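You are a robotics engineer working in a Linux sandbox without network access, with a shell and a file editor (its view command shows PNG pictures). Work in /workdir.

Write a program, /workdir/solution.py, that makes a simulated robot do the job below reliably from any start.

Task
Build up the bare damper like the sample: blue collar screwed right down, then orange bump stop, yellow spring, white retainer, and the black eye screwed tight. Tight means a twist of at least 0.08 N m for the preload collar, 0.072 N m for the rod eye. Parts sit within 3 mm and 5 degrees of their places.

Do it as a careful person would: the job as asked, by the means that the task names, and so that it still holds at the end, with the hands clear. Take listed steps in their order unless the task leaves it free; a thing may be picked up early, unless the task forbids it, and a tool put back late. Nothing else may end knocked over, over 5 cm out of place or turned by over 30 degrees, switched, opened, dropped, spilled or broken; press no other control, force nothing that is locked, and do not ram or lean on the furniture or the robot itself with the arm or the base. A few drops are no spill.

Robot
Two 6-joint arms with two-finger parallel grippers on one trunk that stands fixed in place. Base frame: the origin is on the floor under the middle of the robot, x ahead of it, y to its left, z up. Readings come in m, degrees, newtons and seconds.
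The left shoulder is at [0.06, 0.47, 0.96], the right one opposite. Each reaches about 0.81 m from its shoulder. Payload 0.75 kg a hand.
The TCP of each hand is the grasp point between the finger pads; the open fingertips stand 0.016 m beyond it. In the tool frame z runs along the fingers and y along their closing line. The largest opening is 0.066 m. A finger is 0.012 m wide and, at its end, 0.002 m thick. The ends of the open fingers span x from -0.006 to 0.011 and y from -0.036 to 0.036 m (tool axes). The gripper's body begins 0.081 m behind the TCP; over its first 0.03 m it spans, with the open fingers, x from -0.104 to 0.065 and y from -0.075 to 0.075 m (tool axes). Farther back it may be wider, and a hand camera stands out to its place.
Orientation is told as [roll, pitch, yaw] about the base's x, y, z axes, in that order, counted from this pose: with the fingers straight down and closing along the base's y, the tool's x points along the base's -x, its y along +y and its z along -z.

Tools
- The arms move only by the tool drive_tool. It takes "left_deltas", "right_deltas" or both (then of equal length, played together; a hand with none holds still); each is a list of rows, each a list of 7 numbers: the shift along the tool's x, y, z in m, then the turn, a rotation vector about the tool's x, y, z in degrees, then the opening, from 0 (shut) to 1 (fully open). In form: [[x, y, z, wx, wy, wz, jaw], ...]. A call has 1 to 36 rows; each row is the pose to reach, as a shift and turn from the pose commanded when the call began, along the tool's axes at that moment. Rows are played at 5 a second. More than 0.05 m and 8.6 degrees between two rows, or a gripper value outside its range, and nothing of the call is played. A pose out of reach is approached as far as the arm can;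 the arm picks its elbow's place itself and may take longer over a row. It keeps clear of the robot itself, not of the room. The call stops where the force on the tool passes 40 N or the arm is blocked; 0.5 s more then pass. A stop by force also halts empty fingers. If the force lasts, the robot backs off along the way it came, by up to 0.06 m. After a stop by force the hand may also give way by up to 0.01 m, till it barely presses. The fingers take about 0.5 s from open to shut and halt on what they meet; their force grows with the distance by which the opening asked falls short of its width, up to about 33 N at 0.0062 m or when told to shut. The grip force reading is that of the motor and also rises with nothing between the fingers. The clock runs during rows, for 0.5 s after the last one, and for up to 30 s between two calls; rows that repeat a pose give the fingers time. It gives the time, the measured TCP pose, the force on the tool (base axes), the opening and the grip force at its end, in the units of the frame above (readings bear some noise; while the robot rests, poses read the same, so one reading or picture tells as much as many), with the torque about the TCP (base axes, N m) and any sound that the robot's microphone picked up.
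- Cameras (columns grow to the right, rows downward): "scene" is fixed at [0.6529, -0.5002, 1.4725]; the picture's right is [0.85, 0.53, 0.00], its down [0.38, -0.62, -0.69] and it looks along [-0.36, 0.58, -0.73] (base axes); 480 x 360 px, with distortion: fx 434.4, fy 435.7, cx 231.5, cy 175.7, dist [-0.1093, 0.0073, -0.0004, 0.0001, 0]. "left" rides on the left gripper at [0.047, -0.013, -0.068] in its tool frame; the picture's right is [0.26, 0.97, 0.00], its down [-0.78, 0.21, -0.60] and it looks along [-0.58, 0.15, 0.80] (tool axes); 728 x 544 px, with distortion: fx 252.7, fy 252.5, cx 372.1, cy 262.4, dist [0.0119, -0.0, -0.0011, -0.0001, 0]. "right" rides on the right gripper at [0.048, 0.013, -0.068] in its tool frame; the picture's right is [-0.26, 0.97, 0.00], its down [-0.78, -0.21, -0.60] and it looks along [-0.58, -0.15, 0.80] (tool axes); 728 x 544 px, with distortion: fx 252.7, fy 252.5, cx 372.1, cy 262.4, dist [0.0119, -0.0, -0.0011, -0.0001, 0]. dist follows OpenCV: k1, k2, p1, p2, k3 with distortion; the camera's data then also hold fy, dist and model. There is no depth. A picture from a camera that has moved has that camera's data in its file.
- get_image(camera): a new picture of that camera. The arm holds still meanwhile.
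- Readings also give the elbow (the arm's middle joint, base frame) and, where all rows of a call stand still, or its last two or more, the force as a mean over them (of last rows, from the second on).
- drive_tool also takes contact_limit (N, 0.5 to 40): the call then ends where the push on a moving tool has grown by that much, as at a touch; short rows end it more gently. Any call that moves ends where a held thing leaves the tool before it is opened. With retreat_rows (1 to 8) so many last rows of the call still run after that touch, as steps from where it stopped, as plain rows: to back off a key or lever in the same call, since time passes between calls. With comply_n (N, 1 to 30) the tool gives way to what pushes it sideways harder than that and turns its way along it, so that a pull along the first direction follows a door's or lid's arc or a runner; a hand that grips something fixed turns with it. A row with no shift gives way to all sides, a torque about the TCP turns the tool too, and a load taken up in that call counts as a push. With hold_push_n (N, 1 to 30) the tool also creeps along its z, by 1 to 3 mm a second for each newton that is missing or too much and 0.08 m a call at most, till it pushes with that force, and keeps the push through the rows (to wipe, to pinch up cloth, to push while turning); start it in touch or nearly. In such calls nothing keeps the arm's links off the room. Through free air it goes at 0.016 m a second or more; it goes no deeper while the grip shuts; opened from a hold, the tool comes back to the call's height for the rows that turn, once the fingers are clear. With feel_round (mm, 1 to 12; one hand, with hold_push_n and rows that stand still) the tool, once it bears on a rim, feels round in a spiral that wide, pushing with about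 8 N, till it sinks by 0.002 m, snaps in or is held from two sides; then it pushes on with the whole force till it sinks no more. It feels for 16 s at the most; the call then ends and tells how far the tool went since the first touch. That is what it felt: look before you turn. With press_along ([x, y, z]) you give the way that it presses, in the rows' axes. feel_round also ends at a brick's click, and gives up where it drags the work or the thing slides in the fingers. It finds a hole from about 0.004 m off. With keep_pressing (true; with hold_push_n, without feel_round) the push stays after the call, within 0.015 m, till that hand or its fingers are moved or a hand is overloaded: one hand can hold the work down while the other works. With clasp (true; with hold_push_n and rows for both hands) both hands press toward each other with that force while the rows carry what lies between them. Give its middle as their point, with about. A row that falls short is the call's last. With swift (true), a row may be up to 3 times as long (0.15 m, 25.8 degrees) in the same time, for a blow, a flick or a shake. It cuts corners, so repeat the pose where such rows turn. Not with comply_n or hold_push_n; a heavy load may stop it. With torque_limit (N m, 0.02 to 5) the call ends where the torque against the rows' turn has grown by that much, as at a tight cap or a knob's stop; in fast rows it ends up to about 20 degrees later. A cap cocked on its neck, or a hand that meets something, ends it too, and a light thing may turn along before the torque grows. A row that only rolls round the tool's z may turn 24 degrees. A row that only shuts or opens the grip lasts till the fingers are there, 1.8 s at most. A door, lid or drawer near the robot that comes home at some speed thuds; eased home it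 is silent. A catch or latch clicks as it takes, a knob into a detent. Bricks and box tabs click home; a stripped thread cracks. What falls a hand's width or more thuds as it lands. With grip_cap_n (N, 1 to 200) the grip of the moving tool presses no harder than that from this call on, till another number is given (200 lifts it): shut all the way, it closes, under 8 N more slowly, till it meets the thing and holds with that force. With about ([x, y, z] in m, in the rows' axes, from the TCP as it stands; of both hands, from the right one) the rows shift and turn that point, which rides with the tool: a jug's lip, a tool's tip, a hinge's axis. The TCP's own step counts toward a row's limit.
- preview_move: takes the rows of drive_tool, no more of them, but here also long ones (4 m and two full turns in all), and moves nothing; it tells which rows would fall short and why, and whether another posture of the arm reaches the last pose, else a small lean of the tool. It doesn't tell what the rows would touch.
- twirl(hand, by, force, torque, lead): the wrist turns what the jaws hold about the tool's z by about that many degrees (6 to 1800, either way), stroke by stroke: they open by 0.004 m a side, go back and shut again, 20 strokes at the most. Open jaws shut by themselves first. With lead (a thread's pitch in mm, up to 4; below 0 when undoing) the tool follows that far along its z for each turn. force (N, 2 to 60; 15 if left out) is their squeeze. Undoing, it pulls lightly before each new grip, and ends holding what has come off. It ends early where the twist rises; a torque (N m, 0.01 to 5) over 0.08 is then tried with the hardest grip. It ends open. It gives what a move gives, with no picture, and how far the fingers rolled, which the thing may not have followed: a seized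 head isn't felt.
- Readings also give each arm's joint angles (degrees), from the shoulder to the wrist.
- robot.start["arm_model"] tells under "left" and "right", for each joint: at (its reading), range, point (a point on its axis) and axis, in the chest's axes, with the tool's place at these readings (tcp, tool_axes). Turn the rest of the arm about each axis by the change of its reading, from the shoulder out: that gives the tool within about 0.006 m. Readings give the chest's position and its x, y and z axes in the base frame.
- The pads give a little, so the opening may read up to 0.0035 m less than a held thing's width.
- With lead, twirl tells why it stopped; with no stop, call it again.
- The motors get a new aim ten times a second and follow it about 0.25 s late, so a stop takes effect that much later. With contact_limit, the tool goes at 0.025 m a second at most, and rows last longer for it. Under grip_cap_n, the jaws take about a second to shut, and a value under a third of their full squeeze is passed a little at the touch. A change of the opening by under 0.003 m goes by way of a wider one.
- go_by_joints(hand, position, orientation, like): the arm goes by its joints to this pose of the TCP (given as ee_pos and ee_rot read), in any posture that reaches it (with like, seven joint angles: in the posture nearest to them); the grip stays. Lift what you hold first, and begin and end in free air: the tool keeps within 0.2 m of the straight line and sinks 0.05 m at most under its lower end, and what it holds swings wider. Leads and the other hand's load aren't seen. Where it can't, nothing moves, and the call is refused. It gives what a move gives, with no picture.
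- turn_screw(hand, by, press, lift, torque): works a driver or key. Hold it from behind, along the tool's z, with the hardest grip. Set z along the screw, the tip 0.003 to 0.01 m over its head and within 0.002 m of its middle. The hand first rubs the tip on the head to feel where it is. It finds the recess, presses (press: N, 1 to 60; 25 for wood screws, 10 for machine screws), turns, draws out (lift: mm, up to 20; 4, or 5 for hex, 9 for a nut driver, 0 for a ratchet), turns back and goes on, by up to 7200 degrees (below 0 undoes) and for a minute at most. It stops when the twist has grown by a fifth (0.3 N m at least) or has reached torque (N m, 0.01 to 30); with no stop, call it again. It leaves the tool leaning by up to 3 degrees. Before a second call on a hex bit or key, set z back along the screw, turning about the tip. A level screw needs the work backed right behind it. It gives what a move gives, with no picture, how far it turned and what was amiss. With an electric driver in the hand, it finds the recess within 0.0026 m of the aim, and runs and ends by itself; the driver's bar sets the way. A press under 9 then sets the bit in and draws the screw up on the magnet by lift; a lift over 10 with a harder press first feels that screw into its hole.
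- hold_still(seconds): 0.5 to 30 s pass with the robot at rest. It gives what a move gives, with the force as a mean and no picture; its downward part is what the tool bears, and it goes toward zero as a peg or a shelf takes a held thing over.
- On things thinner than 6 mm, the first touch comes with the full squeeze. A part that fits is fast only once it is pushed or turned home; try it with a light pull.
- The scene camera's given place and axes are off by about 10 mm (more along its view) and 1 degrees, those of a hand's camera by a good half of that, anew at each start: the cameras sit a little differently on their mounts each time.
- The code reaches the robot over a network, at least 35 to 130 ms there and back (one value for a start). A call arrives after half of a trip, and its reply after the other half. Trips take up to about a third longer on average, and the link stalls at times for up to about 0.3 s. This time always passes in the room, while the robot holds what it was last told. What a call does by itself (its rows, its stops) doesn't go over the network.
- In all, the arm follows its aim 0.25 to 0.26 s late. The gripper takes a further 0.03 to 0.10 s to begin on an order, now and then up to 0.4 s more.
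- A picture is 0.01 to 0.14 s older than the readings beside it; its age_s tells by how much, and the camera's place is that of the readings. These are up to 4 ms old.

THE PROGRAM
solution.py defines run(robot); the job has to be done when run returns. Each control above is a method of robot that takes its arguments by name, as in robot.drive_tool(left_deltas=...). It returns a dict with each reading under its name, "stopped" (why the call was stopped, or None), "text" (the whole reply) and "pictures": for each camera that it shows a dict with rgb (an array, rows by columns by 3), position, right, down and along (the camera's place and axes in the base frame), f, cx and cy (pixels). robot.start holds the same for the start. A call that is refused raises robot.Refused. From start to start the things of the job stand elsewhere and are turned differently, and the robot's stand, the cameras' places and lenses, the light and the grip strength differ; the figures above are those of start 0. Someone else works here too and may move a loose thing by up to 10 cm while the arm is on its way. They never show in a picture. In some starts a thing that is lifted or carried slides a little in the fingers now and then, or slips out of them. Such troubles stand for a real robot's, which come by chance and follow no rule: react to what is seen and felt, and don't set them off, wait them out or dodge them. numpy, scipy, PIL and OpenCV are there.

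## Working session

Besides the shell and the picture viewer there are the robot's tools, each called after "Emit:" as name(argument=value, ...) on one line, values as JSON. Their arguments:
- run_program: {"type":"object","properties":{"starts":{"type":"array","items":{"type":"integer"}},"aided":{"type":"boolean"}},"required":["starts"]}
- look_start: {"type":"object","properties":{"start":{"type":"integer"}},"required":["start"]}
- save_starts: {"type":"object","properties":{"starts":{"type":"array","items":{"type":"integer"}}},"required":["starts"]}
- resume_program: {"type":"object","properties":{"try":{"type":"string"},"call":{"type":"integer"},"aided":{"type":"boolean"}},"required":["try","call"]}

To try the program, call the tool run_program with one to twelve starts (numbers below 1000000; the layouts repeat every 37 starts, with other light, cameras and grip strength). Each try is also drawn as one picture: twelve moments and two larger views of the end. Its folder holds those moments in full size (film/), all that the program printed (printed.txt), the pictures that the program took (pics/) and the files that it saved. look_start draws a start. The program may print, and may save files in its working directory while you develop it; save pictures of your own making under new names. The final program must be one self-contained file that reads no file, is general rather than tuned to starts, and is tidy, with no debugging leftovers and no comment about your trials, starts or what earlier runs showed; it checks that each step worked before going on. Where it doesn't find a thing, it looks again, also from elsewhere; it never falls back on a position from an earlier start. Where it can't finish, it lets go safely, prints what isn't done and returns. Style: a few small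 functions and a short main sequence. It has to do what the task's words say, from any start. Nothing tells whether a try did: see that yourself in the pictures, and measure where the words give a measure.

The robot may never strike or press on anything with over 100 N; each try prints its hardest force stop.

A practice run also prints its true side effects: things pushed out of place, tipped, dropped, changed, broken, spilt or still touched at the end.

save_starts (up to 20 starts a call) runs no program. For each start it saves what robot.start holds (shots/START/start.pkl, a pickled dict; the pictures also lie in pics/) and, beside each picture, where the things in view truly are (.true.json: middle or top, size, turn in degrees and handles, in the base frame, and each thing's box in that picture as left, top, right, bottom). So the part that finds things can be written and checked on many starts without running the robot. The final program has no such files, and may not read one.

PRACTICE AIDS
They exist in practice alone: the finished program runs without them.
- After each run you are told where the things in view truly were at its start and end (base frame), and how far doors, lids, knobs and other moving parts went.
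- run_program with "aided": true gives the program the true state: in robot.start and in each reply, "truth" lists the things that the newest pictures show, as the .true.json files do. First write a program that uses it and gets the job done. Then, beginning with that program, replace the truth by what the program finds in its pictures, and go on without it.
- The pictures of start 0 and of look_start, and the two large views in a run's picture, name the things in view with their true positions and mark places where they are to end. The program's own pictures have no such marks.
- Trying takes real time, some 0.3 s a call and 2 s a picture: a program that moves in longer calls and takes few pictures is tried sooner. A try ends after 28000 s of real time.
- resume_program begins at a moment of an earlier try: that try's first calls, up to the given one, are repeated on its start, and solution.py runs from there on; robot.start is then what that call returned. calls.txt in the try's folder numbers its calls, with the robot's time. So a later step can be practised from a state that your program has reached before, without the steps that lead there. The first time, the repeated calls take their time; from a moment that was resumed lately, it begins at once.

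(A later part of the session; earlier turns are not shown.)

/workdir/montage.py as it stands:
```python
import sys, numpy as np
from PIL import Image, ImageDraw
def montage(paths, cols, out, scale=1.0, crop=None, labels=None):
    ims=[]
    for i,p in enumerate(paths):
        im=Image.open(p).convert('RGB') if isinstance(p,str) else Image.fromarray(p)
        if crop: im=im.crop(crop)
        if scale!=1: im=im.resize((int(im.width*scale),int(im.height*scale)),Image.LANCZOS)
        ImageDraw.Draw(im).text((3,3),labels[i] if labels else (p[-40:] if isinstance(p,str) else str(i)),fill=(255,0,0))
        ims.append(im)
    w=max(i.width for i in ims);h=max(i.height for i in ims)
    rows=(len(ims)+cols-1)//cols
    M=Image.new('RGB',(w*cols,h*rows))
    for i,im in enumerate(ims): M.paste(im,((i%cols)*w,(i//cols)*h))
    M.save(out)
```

Emit:
run_program(starts=[0], aided=true)

```text
start 0: the program ran to its end; ended at 13 s after 15 calls; force stops 0; side effects: none; picture: runs/004_start0/film.png
truly, at the start (base frame, m): bump stop middle [0.316, 0.022, 0.756], turned -69.0 degrees; coil spring middle [0.354, 0.153, 0.787], turned -109.0 degrees; spring retainer middle [0.524, -0.143, 0.754], turned -100.0 degrees; preload collar middle [0.384, 0.054, 0.754], turned -77.0 degrees; rod eye middle [0.415, -0.05, 0.765], turned 19.0 degrees; wheel nut middle [0.442, 0.216, 0.78], turned -75.0 degrees; wheel nut middle [0.41, 0.247, 0.78], turned -25.0 degrees; hub carrier middle [0.445, 0.216, 0.766], turned -75.0 degrees; hub carrier middle [0.411, 0.25, 0.766], turned -25.0 degrees; model shock absorber middle [0.482, 0.178, 0.757], turned -45.0 degrees; model shock absorber middle [0.507, 0.153, 0.757], turned -45.0 degrees; shock absorber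 rod middle [0.5, 0.196, 0.757], slid to -0.0 (shut 0.0, open 0.011); tester switch middle [0.516, 0.247, 0.78], slid to 0.0 (shut 0.0, open 0.01); shock absorber rod middle [0.525, 0.171, 0.757], slid to -0.0 (shut 0.0, open 0.011); tester knob middle [0.541, 0.265, 0.782], turned to 45.0 degrees (shut 0.0, open 135.0); drive shaft middle [0.402, 0.345, 0.753], turned -49.0 degrees
truly, at the end (base frame, m): bump stop middle [0.316, 0.022, 0.756], turned -69.0 degrees; coil spring middle [0.354, 0.153, 0.787], turned -109.0 degrees; spring retainer middle [0.524, -0.143, 0.754], turned -100.0 degrees; preload collar middle [0.384, 0.054, 0.754], turned -77.0 degrees; rod eye middle [0.415, -0.05, 0.765], turned 19.0 degrees; narrow model wheel middle [0.643, 0.028, 0.771], turned 5.0 degrees; wide model wheel middle [0.721, -0.042, 0.776], turned -45.0 degrees; wheel nut middle [0.41, 0.247, 0.78], turned -25.0 degrees; model shock absorber middle [0.507, 0.153, 0.757], turned -45.0 degrees; shock absorber rod middle [0.525, 0.171, 0.757], slid to -0.0 (shut 0.0, open 0.011); narrow model wheel middle [0.718, 0.103, 0.771], turned 30.0 degrees; drive shaft middle [0.402, 0.345, 0.753], turned -49.0 degrees; wheel nut middle [0.442, 0.216, 0.78], turned -75.0 degrees; hub carrier middle [0.411, 0.25, 0.766], turned -25.0 degrees; model shock absorber middle [0.482, 0.178, 0.757], turned -45.0 degrees; drive shaft middle [0.417, 0.361, 0.753], turned -39.0 degrees
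truly, parts that move: shock absorber rod slides from 0 (shut) to 11 (open) mm: -0 at the start, -0 to -0 on the way, -0 at the end; tester switch slides from 0 (shut) to 10 (open) mm: 0 at the start, 0 to 0 on the way, 0 at the end; tester knob turns from 0 (shut) to 135 (open) degrees: 45 at the start, 45 to 45 on the way, 45 at the end
 [0.71, -0.71, 0.0], 'now': 0.0, 'shut_open': [0.0, 0.01]}, {'name': 'shock absorber rod', 'centre': [0.525, 0.171, 0.757], 'handles': [[0.536, 0.182, 0.757]], 'moves': 'slides', 'axis': [-0.71, -0.71, 0.0], 'now': -0.0, 'shut_open': [0.0, 0.011]}, {'name': 'tester knob', 'centre': [0.541, 0.265, 0.782], 'moves': 'turns', 'axis': [0.0, 0.0, -1.0], 'pivot': [0.541, 0.265, 0.776], 'now': 45.0, 'shut_open': [0.0, 135.0]}, {'name': 'drive shaft', 'centre': [0.402, 0.345, 0.753], 'size': [0.064, 0.01, 0.006], 'yaw': -49.0, 'tilt': 0, 'foot_top_z': [0.75, 0.756]}]
cmd [0.3  0.3  1.05] got [0.3015, 0.2979, 1.0494] [0.1, 0.5, -0.1] None [35.3, -11.4, 0.0, 104.6, 0.2, 87.3, 35.2] [7.6, -5.0, 3.6] []
time: 1.8
left_ee_pos: [0.3015, 0.2979, 1.0494]
left_ee_rot: [0.1, 0.5, -0.1]
left_ft_force: [7.6, -5.0, 3.6]
left_moment: [0.01, -0.09, -0.01]
left_grip_width: 0.0659
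left_gripper_force: 0.1
left_joint angles: [35.3, -11.4, 0.0, 104.6, 0.2, 87.3, 35.2]
left_elbow: [0.06, 0.4699, 1.2641]
right_ee_pos: [0.2633, -0.122, 1.0812]
right_ee_rot: [-0.6, 0.4, 0.1]
right_ft_force: [0.1, -1.6, -1.1]
right_moment: [0.12, -0.05, 0.03]
right_grip_width: 0.0659
right_gripper_force: 0.0
right_joint angles: [59.7, 9.3, 0.0, 74.1, 0.0, 97.3, 59.6]
right_elbow: [0.1174, -0.3776, 1.2466]
left joints allow a turn about the tool's z of: [210.0, -140.0]
chest position: [-0.0002, 0.0003, 0.9599]
chest axes: [[1.0, 0.0, 0.0], [0.0, 1.0, 0.0], [0.0, 0.0, 1.0]]
cmd [ 0.4  -0.02  0.98] got [0.3995, -0.0209, 0.9807] [0.0, -0.1, -0.2] None [52.9, 53.6, 0.0, 18.8, 0.0, 107.5, 53.0] [-8.9, -10.6, -2.7] []
taken dict_keys(['stopped', 'text', 'taken', 'truth', 'pictures'])
cmd [ 0.42 -0.02  0.92] got [0.4191, -0.0188, 0.9159] [-0.3, 0.2, -0.1] None [51.5, 55.0, 0.0, 28.8, 0.0, 96.6, 51.6] [7.9, 8.7, 3.3] []
cmd [ 0.36 -0.02  0.9 ] got [0.3618, -0.0212, 0.8862] [-1.5, -29.1, 0.4] None [65.7, 34.6, 0.0, 77.5, -31.4, 60.4, 79.6] [5.8, 12.6, -0.8] []
cmd [ 0.37 -0.02  0.86] got [0.3721, -0.0185, 0.8682] [1.2, -44.8, -1.4] None [69.2, 36.4, 0.0, 85.0, -54.2, 54.0, 101.7] [1.5, 1.9, 3.5] []
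cmd [ 0.37 -0.02  0.95] got [0.3705, -0.0225, 0.9325] [-2.6, -44.5, 1.7] None [69.3, 30.9, 0.0, 81.0, -48.9, 61.7, 90.6] [-0.4, -2.5, -5.6] []
cmd [ 0.5  -0.12  0.95] got [0.4989, -0.1192, 0.9382] [-1.4, -44.0, 0.8] None [49.7, 26.8, 0.0, 86.5, -47.9, 46.6, 77.3] [7.4, 9.3, -2.0] []
cmd [ 0.52 -0.12  0.87] got [0.5189, -0.1176, 0.8767] [0.6, -45.1, -0.5] None [47.9, 34.2, 0.0, 87.4, -56.1, 39.0, 87.3] [-0.9, 1.1, 3.0] []
```

```bash
cd /workdir; head -c 1200 runs/004_start0/printed.txt; echo; ls -R runs/004_start0; cat runs/004_start0/calls.txt
```

```text
/workdir/runs/004_start0 ['.link', 'solution.py', 'printed.txt', 'pics'] True 3.13.15 (main, Aug  5 2026, 12:25:43) [GCC 15.3.0]
['Refused', '_answer', '_n', 'start']
[{'name': 'bump stop', 'centre': [0.316, 0.022, 0.756], 'size': [0.016, 0.016, 0.012], 'yaw': -69.0, 'tilt': 0, 'foot_top_z': [0.75, 0.762]}, {'name': 'coil spring', 'centre': [0.354, 0.153, 0.787], 'size': [0.029, 0.029, 0.074], 'yaw': -109.0, 'tilt': 0, 'foot_top_z': [0.75, 0.824]}, {'name': 'spring retainer', 'centre': [0.524, -0.143, 0.754], 'size': [0.031, 0.031, 0.009], 'yaw': -100.0, 'tilt': 0, 'foot_top_z': [0.75, 0.759]}, {'name': 'preload collar', 'centre': [0.384, 0.054, 0.754], 'size': [0.033, 0.033, 0.009], 'yaw': -77.0, 'tilt': 0, 'foot_top_z': [0.75, 0.759]}, {'name': 'rod eye', 'centre': [0.415, -0.05, 0.765], 'size': [0.014, 0.014, 0.03], 'yaw': 19.0, 'tilt': 0, 'foot_top_z': [0.75, 0.78]}, {'name': 'wheel nut', 'centre': [0.442, 0.216, 0.78], 'size': [0.008, 0.009, 0.005], 'yaw': -75.0, 'tilt': 0, 'foot_top_z': [0.777, 0.782]}, {'name': 'wheel nut', 'centre': [0.41, 0.247, 0.78], 'size': [0.008, 0.009, 0.005], 'yaw': -25.0, 'tilt': 0, 'foot_top_z': [0.777, 0.782]}, {'name': 'hub carrier', 'centre': [
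runs/004_start0:
calls.txt
film
film.png
pics
printed.txt
solution.py

runs/004_start0/film:
00_0s.png
01_0s.png
02_5s.png
03_5s.png
04_5s.png
05_11s.png
06_11s.png
07_13s.png
08_13s.png
09_13s.png
10_13s.png
11_13s.png

runs/004_start0/pics:
000_left.json
000_left.png
000_right.json
000_right.png
000_scene.json
000_scene.png
003_right.json
003_right.png
006_right.json
006_right.png
008_right.json
008_right.png
010_right.json
010_right.png
014_right.json
014_right.png
016_right.json
016_right.png
017_scene.json
017_scene.png
1 1.8 s drive_tool
2 4.0 s drive_tool
3 4.1 s get_image
4 5.3 s drive_tool
5 5.4 s get_image
6 7.0 s drive_tool
7 7.2 s get_image
8 8.2 s drive_tool
9 8.3 s get_image
10 9.5 s drive_tool
11 11.3 s drive_tool
12 11.4 s get_image
13 12.6 s drive_tool
14 12.7 s get_image
15 12.8 s get_image
```

View /workdir/runs/004_start0/film.png

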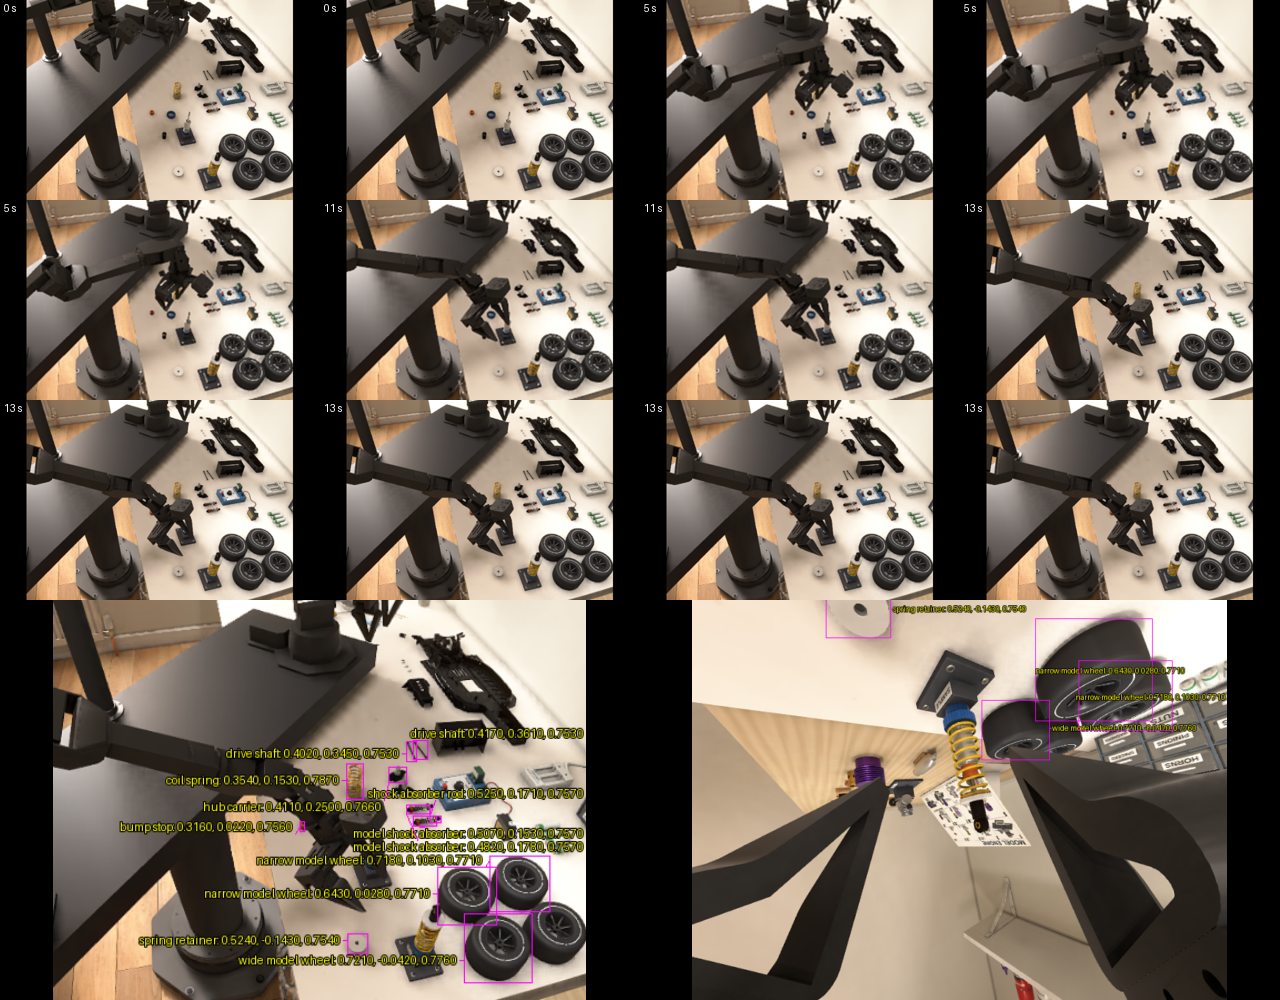

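```bash
cd /workdir; python3 -c "
from montage import *
montage([f'runs/004_start0/pics/{i:03d}_right.png' for i in [3,6,8,10,14,16]],3,'view/m1.png',scale=0.9)
"
```

```text
(no output)
```

View /workdir/view/m1.png

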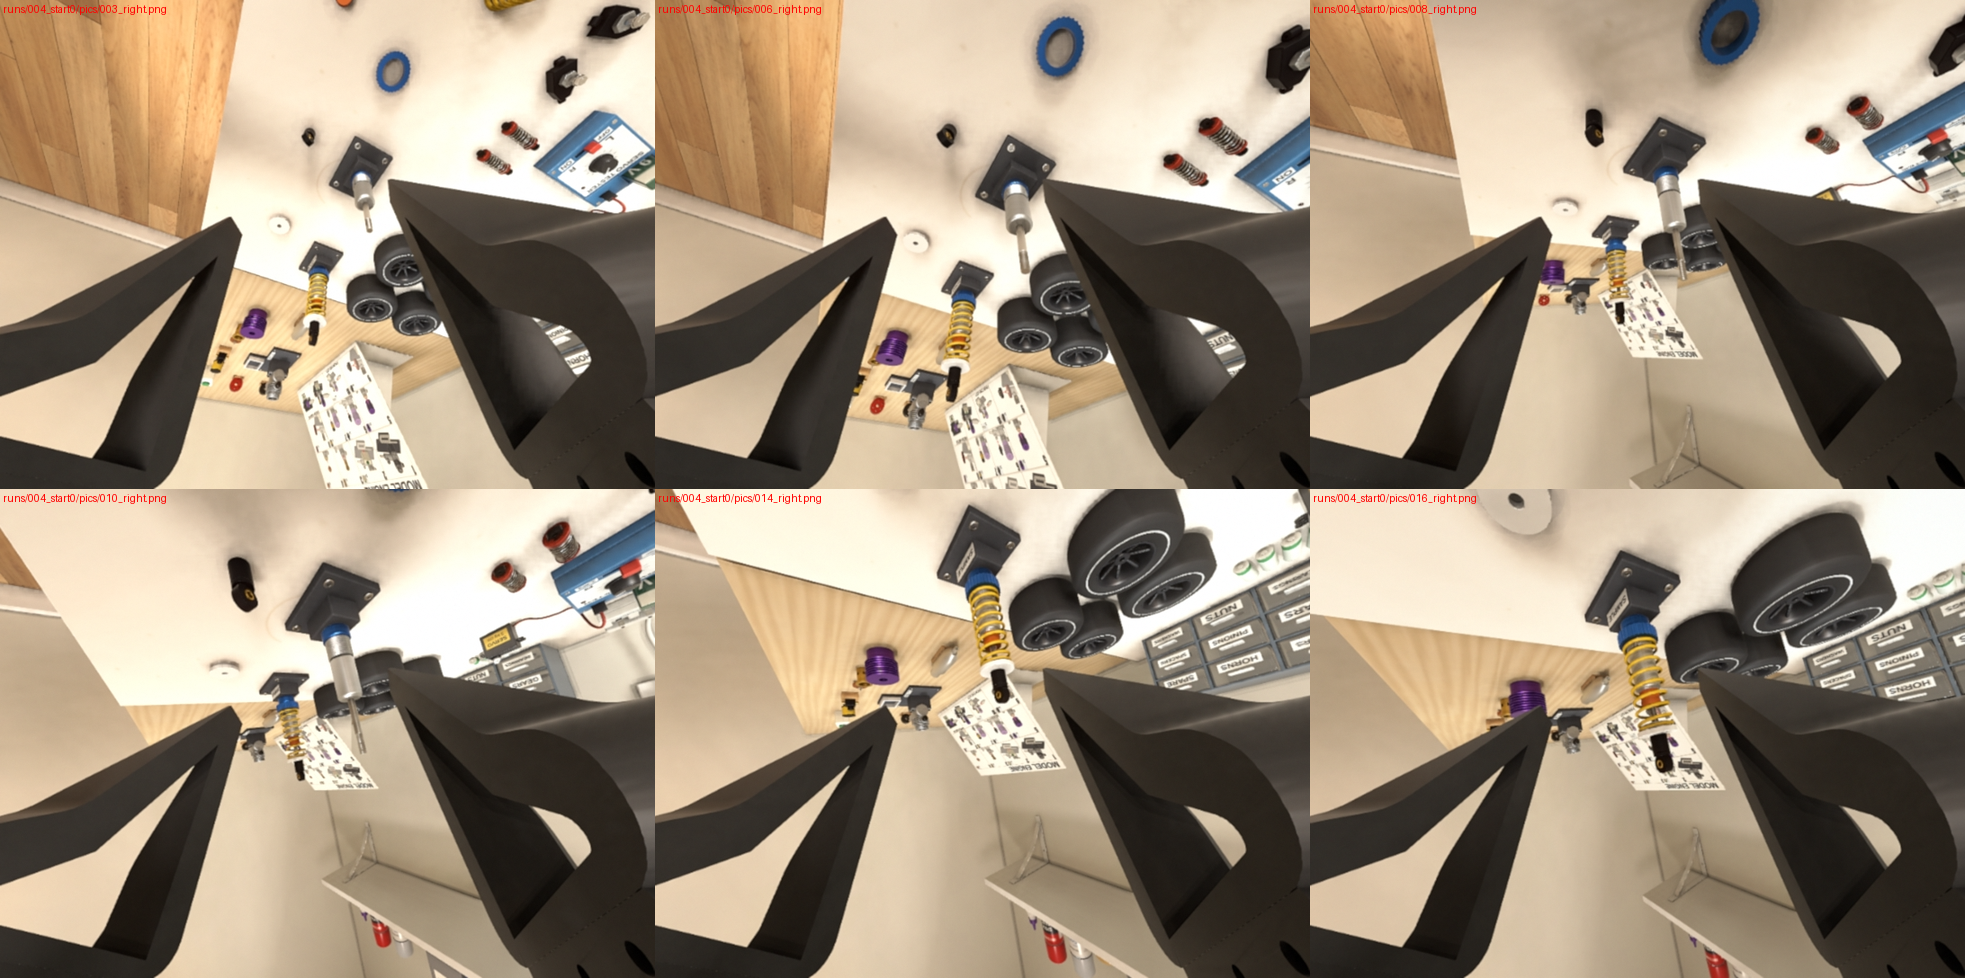

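```bash
cd /workdir; python3 -c "
from PIL import Image
a=Image.open('runs/004_start0/pics/010_right.png').crop((230,60,450,310)).rotate(180).resize((880,1000),Image.BICUBIC)
b=Image.open('runs/004_start0/pics/016_right.png').crop((270,60,450,330)).rotate(180).resize((720,1080),Image.BICUBIC)
M=Image.new('RGB',(1600,1080));M.paste(a,(0,0));M.paste(b,(880,0));M.save('view/m1.png')
"
```

```text
(no output)
```

View /workdir/view/m1.png

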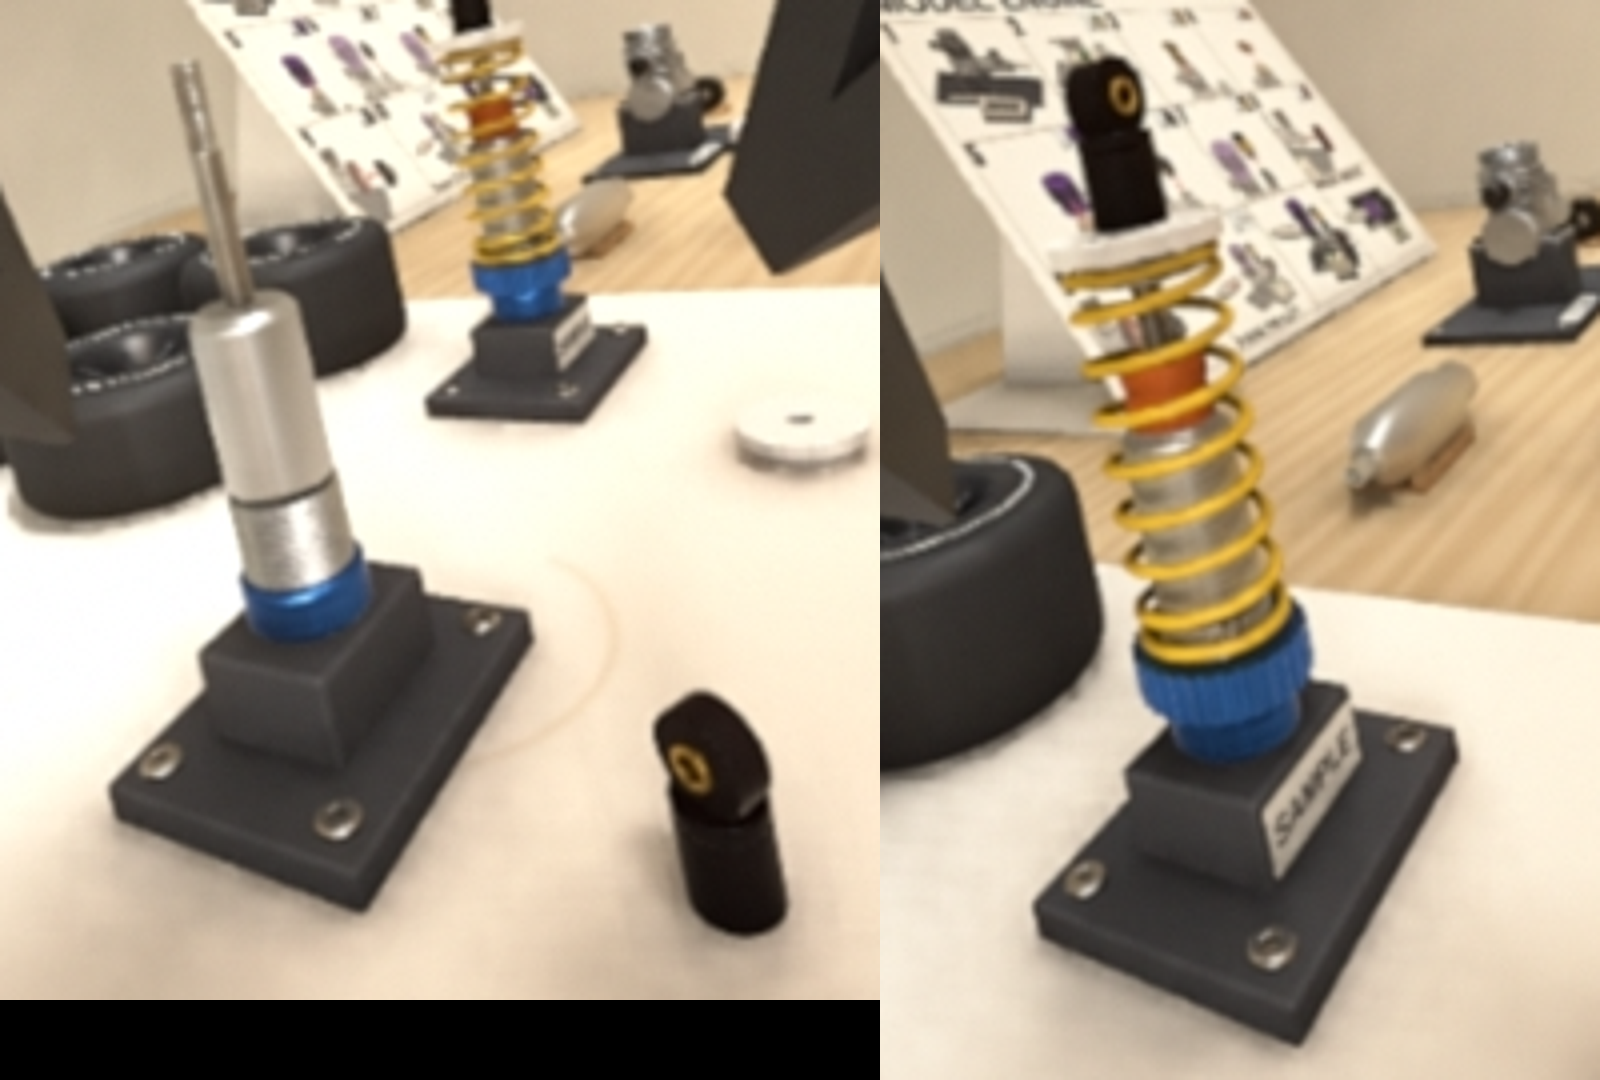

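```bash
cd /workdir; python3 - <<'E'
import pickle, numpy as np
np.set_printoptions(precision=3,suppress=True,linewidth=200)
for i in range(37):
    s=pickle.load(open(f'shots/{i}/start.pkl','rb'))
    o=[]
    for h in ['left','right']:
        m=s['arm_model'][h];P=np.array(m['point'])
        o+= [P[1], np.array([np.linalg.norm(P[3]-P[1]),np.linalg.norm(P[5]-P[3]),np.linalg.norm(np.array(m['tcp'])-P[5])])]
    print(i,s['chest position'],*o, s['left_ee_pos'],s['right_ee_pos'],s['pictures']['left']['f'],s['pictures']['scene']['position'])
E
python3 -c "
from montage import *
montage([f'shots/{i}/pics/000_scene.png' for i in range(12,37)],5,'view/m1.png',scale=0.8)"
```

```text
0 [-0.0002, 0.0003, 0.9599] [0.06 0.47 0.  ] [0.306 0.3   0.2  ] [ 0.06 -0.47  0.  ] [0.306 0.3   0.2  ] [0.3282, 0.1331, 1.039] [0.2633, -0.1221, 1.0811] 252.7 [ 0.653 -0.5    1.472]
1 [0.0001, -0.0001, 0.96] [0.06 0.47 0.  ] [0.306 0.3   0.2  ] [ 0.06 -0.47  0.  ] [0.306 0.3   0.2  ] [0.3379, 0.1071, 1.0386] [0.2697, -0.1077, 1.09] 252.7 [0.712 0.389 1.421]
2 [-0.0001, -0.0001, 0.9601] [0.06 0.47 0.  ] [0.306 0.3   0.2  ] [ 0.06 -0.47  0.  ] [0.306 0.3   0.2  ] [0.3657, 0.2037, 1.0398] [0.2693, -0.1078, 1.0769] 252.7 [0.916 0.113 1.396]
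3 [0.0001, -0.0002, 0.9599] [0.06 0.47 0.  ] [0.306 0.3   0.2  ] [ 0.06 -0.47  0.  ] [0.306 0.3   0.2  ] [0.3378, 0.1081, 1.0379] [0.3693, -0.1967, 1.0397] 252.7 [-0.126 -0.474  1.441]
4 [0.0001, 0.0, 0.9601] [0.06 0.47 0.  ] [0.306 0.3   0.2  ] [ 0.06 -0.47  0.  ] [0.306 0.3   0.2  ] [0.2885, 0.0336, 1.0375] [0.3015, -0.186, 1.1001] 252.7 [0.474 0.363 1.52 ]
5 [-0.0001, 0.0, 0.9599] [0.06 0.47 0.  ] [0.306 0.3   0.2  ] [ 0.06 -0.47  0.  ] [0.306 0.3   0.2  ] [0.3109, 0.1708, 1.083] [0.3382, -0.1039, 1.0381] 252.7 [0.041 0.364 1.555]
6 [-0.0, 0.0, 0.96] [0.06 0.47 0.  ] [0.306 0.3   0.2  ] [ 0.06 -0.47  0.  ] [0.306 0.3   0.2  ] [0.3456, 0.0789, 1.0379] [0.3236, -0.2658, 1.1269] 252.7 [ 0.681 -0.494  1.479]
7 [0.0, 0.0, 0.9598] [0.06 0.47 0.  ] [0.306 0.3   0.2  ] [ 0.06 -0.47  0.  ] [0.306 0.3   0.2  ] [0.2681, 0.1118, 1.0848] [0.2709, -0.1038, 1.0774] 252.7 [0.577 0.409 1.549]
8 [0.0002, 0.0002, 0.9601] [0.06 0.47 0.  ] [0.306 0.3   0.2  ] [ 0.06 -0.47  0.  ] [0.306 0.3   0.2  ] [0.3255, 0.1404, 1.0395] [0.3261, -0.138, 1.0393] 252.7 [ 0.679 -0.235  1.504]
9 [0.0, 0.0, 0.9599] [0.06 0.47 0.  ] [0.306 0.3   0.2  ] [ 0.06 -0.47  0.  ] [0.306 0.3   0.2  ] [0.3152, 0.1614, 1.0397] [0.335, -0.116, 1.038] 252.7 [0.568 0.342 1.551]
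10 [0.0001, 0.0, 0.9598] [0.06 0.47 0.  ] [0.306 0.3   0.2  ] [ 0.06 -0.47  0.  ] [0.306 0.3   0.2  ] [0.2902, 0.0013, 1.0367] [0.3034, -0.2883, 1.1638] 252.7 [ 0.634 -0.381  1.587]
11 [-0.0001, 0.0001, 0.96] [0.06 0.47 0.  ] [0.306 0.3   0.2  ] [ 0.06 -0.47  0.  ] [0.306 0.3   0.2  ] [0.3682, 0.1978, 1.0395] [0.3322, -0.1236, 1.0387] 252.7 [0.658 0.366 1.546]
12 [-0.0001, 0.0001, 0.96] [0.06 0.47 0.  ] [0.306 0.3   0.2  ] [ 0.06 -0.47  0.  ] [0.306 0.3   0.2  ] [0.2659, 0.1155, 1.0855] [0.3289, -0.1309, 1.0388] 252.7 [0.823 0.01  1.524]
13 [-0.0001, 0.0, 0.9599] [0.06 0.47 0.  ] [0.306 0.3   0.2  ] [ 0.06 -0.47  0.  ] [0.306 0.3   0.2  ] [0.2771, 0.0861, 1.0852] [0.3272, -0.1356, 1.039] 252.7 [0.709 0.334 1.595]
14 [0.0, 0.0001, 0.96] [0.06 0.47 0.  ] [0.306 0.3   0.2  ] [ 0.06 -0.47  0.  ] [0.306 0.3   0.2  ] [0.3233, 0.1442, 1.039] [0.2672, -0.1131, 1.0689] 252.7 [0.762 0.034 1.488]
15 [-0.0001, -0.0, 0.96] [0.06 0.47 0.  ] [0.306 0.3   0.2  ] [ 0.06 -0.47  0.  ] [0.306 0.3   0.2  ] [0.2652, 0.1175, 1.0819] [0.364, -0.2056, 1.0395] 252.7 [ 0.711 -0.425  1.373]
16 [0.0003, 0.0001, 0.9602] [0.06 0.47 0.  ] [0.306 0.3   0.2  ] [ 0.06 -0.47  0.  ] [0.306 0.3   0.2  ] [0.2678, 0.1123, 1.0899] [0.3441, -0.0829, 1.0379] 252.7 [0.298 0.56  1.49 ]
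17 [0.0001, 0.0001, 0.96] [0.06 0.47 0.  ] [0.306 0.3   0.2  ] [ 0.06 -0.47  0.  ] [0.306 0.3   0.2  ] [0.3047, 0.1816, 1.0971] [0.2869, -0.0386, 1.0373] 252.7 [0.576 0.435 1.587]
18 [0.0, 0.0001, 0.9599] [0.06 0.47 0.  ] [0.306 0.3   0.2  ] [ 0.06 -0.47  0.  ] [0.306 0.3   0.2  ] [0.2707, 0.1053, 1.0932] [0.2754, -0.0909, 1.0815] 252.7 [0.286 0.627 1.375]
19 [0.0001, 0.0002, 0.96] [0.06 0.47 0.  ] [0.306 0.3   0.2  ] [ 0.06 -0.47  0.  ] [0.306 0.3   0.2  ] [0.3179, 0.1575, 1.0394] [0.3137, -0.1643, 1.1029] 252.7 [0.581 0.369 1.494]
20 [-0.0002, -0.0001, 0.9599] [0.06 0.47 0.  ] [0.306 0.3   0.2  ] [ 0.06 -0.47  0.  ] [0.306 0.3   0.2  ] [0.2881, 0.0332, 1.0608] [0.292, -0.2014, 1.1438] 252.7 [ 0.59  -0.439  1.546]
21 [-0.0001, 0.0001, 0.9599] [0.06 0.47 0.  ] [0.306 0.3   0.2  ] [ 0.06 -0.47  0.  ] [0.306 0.3   0.2  ] [0.3455, 0.0797, 1.0385] [0.3452, -0.2358, 1.0794] 252.7 [0.897 0.514 1.647]
22 [0.0, 0.0001, 0.9599] [0.06 0.47 0.  ] [0.306 0.3   0.2  ] [ 0.06 -0.47  0.  ] [0.306 0.3   0.2  ] [0.3204, 0.1514, 1.0387] [0.3262, -0.1372, 1.0392] 252.7 [ 0.77  -0.19   1.512]
23 [-0.0, 0.0001, 0.9601] [0.06 0.47 0.  ] [0.306 0.3   0.2  ] [ 0.06 -0.47  0.  ] [0.306 0.3   0.2  ] [0.2887, 0.0249, 1.0372] [0.4087, -0.3584, 1.0833] 252.7 [0.571 0.257 1.524]
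24 [-0.0001, 0.0001, 0.96] [0.06 0.47 0.  ] [0.306 0.3   0.2  ] [ 0.06 -0.47  0.  ] [0.306 0.3   0.2  ] [0.3308, 0.126, 1.0382] [0.3847, -0.2302, 1.0397] 252.7 [-0.113 -0.466  1.38 ]
25 [0.0, -0.0001, 0.9601] [0.06 0.47 0.  ] [0.306 0.3   0.2  ] [ 0.06 -0.47  0.  ] [0.306 0.3   0.2  ] [0.3268, 0.1367, 1.059] [0.2777, -0.0836, 1.0887] 252.7 [0.862 0.16  1.44 ]
26 [-0.0, 0.0001, 0.96] [0.06 0.47 0.  ] [0.306 0.3   0.2  ] [ 0.06 -0.47  0.  ] [0.306 0.3   0.2  ] [0.3049, 0.1803, 1.1244] [0.2777, -0.0834, 1.0706] 252.7 [0.779 0.562 1.795]
27 [-0.0001, -0.0, 0.9599] [0.06 0.47 0.  ] [0.306 0.3   0.2  ] [ 0.06 -0.47  0.  ] [0.306 0.3   0.2  ] [0.3614, 0.211, 1.0402] [0.331, -0.1248, 1.0387] 252.7 [0.537 0.585 1.357]
28 [-0.0001, -0.0002, 0.96] [0.06 0.47 0.  ] [0.306 0.3   0.2  ] [ 0.06 -0.47  0.  ] [0.306 0.3   0.2  ] [0.3946, 0.3052, 1.0399] [0.283, -0.0651, 1.0892] 252.7 [ 0.607 -0.202  1.556]
29 [0.0001, -0.0001, 0.9601] [0.06 0.47 0.  ] [0.306 0.3   0.2  ] [ 0.06 -0.47  0.  ] [0.306 0.3   0.2  ] [0.2691, 0.11, 1.0975] [0.3106, -0.17, 1.0662] 252.7 [ 0.778 -0.4    1.496]
30 [0.0001, 0.0001, 0.96] [0.06 0.47 0.  ] [0.306 0.3   0.2  ] [ 0.06 -0.47  0.  ] [0.306 0.3   0.2  ] [0.3204, 0.1512, 1.0394] [0.3218, -0.1485, 1.0392] 252.7 [-0.14  -0.476  1.339]
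31 [-0.0, -0.0, 0.9601] [0.06 0.47 0.  ] [0.306 0.3   0.2  ] [ 0.06 -0.47  0.  ] [0.306 0.3   0.2  ] [0.3333, 0.1202, 1.0387] [0.3177, -0.1563, 1.0397] 252.7 [0.923 0.266 1.351]
32 [0.0, -0.0001, 0.96] [0.06 0.47 0.  ] [0.306 0.3   0.2  ] [ 0.06 -0.47  0.  ] [0.306 0.3   0.2  ] [0.3098, 0.1723, 1.1015] [0.2803, -0.074, 1.0911] 252.7 [0.781 0.41  1.387]
33 [0.0002, -0.0001, 0.96] [0.06 0.47 0.  ] [0.306 0.3   0.2  ] [ 0.06 -0.47  0.  ] [0.306 0.3   0.2  ] [0.3481, 0.0679, 1.0381] [0.3501, -0.2288, 1.0395] 252.7 [ 0.742 -0.149  1.562]
34 [-0.0001, -0.0001, 0.9599] [0.06 0.47 0.  ] [0.306 0.3   0.2  ] [ 0.06 -0.47  0.  ] [0.306 0.3   0.2  ] [0.3474, 0.0696, 1.0373] [0.3585, -0.3224, 1.1192] 252.7 [0.028 0.342 1.45 ]
35 [0.0001, -0.0001, 0.9601] [0.06 0.47 0.  ] [0.306 0.3   0.2  ] [ 0.06 -0.47  0.  ] [0.306 0.3   0.2  ] [0.2856, 0.0491, 1.0878] [0.3565, -0.2182, 1.0403] 252.7 [ 0.648 -0.529  1.478]
36 [-0.0001, 0.0003, 0.9599] [0.06 0.47 0.  ] [0.306 0.3   0.2  ] [ 0.06 -0.47  0.  ] [0.306 0.3   0.2  ] [0.2875, 0.0379, 1.0369] [0.2756, -0.2232, 1.1386] 252.7 [ 0.771 -0.548  1.846]
```

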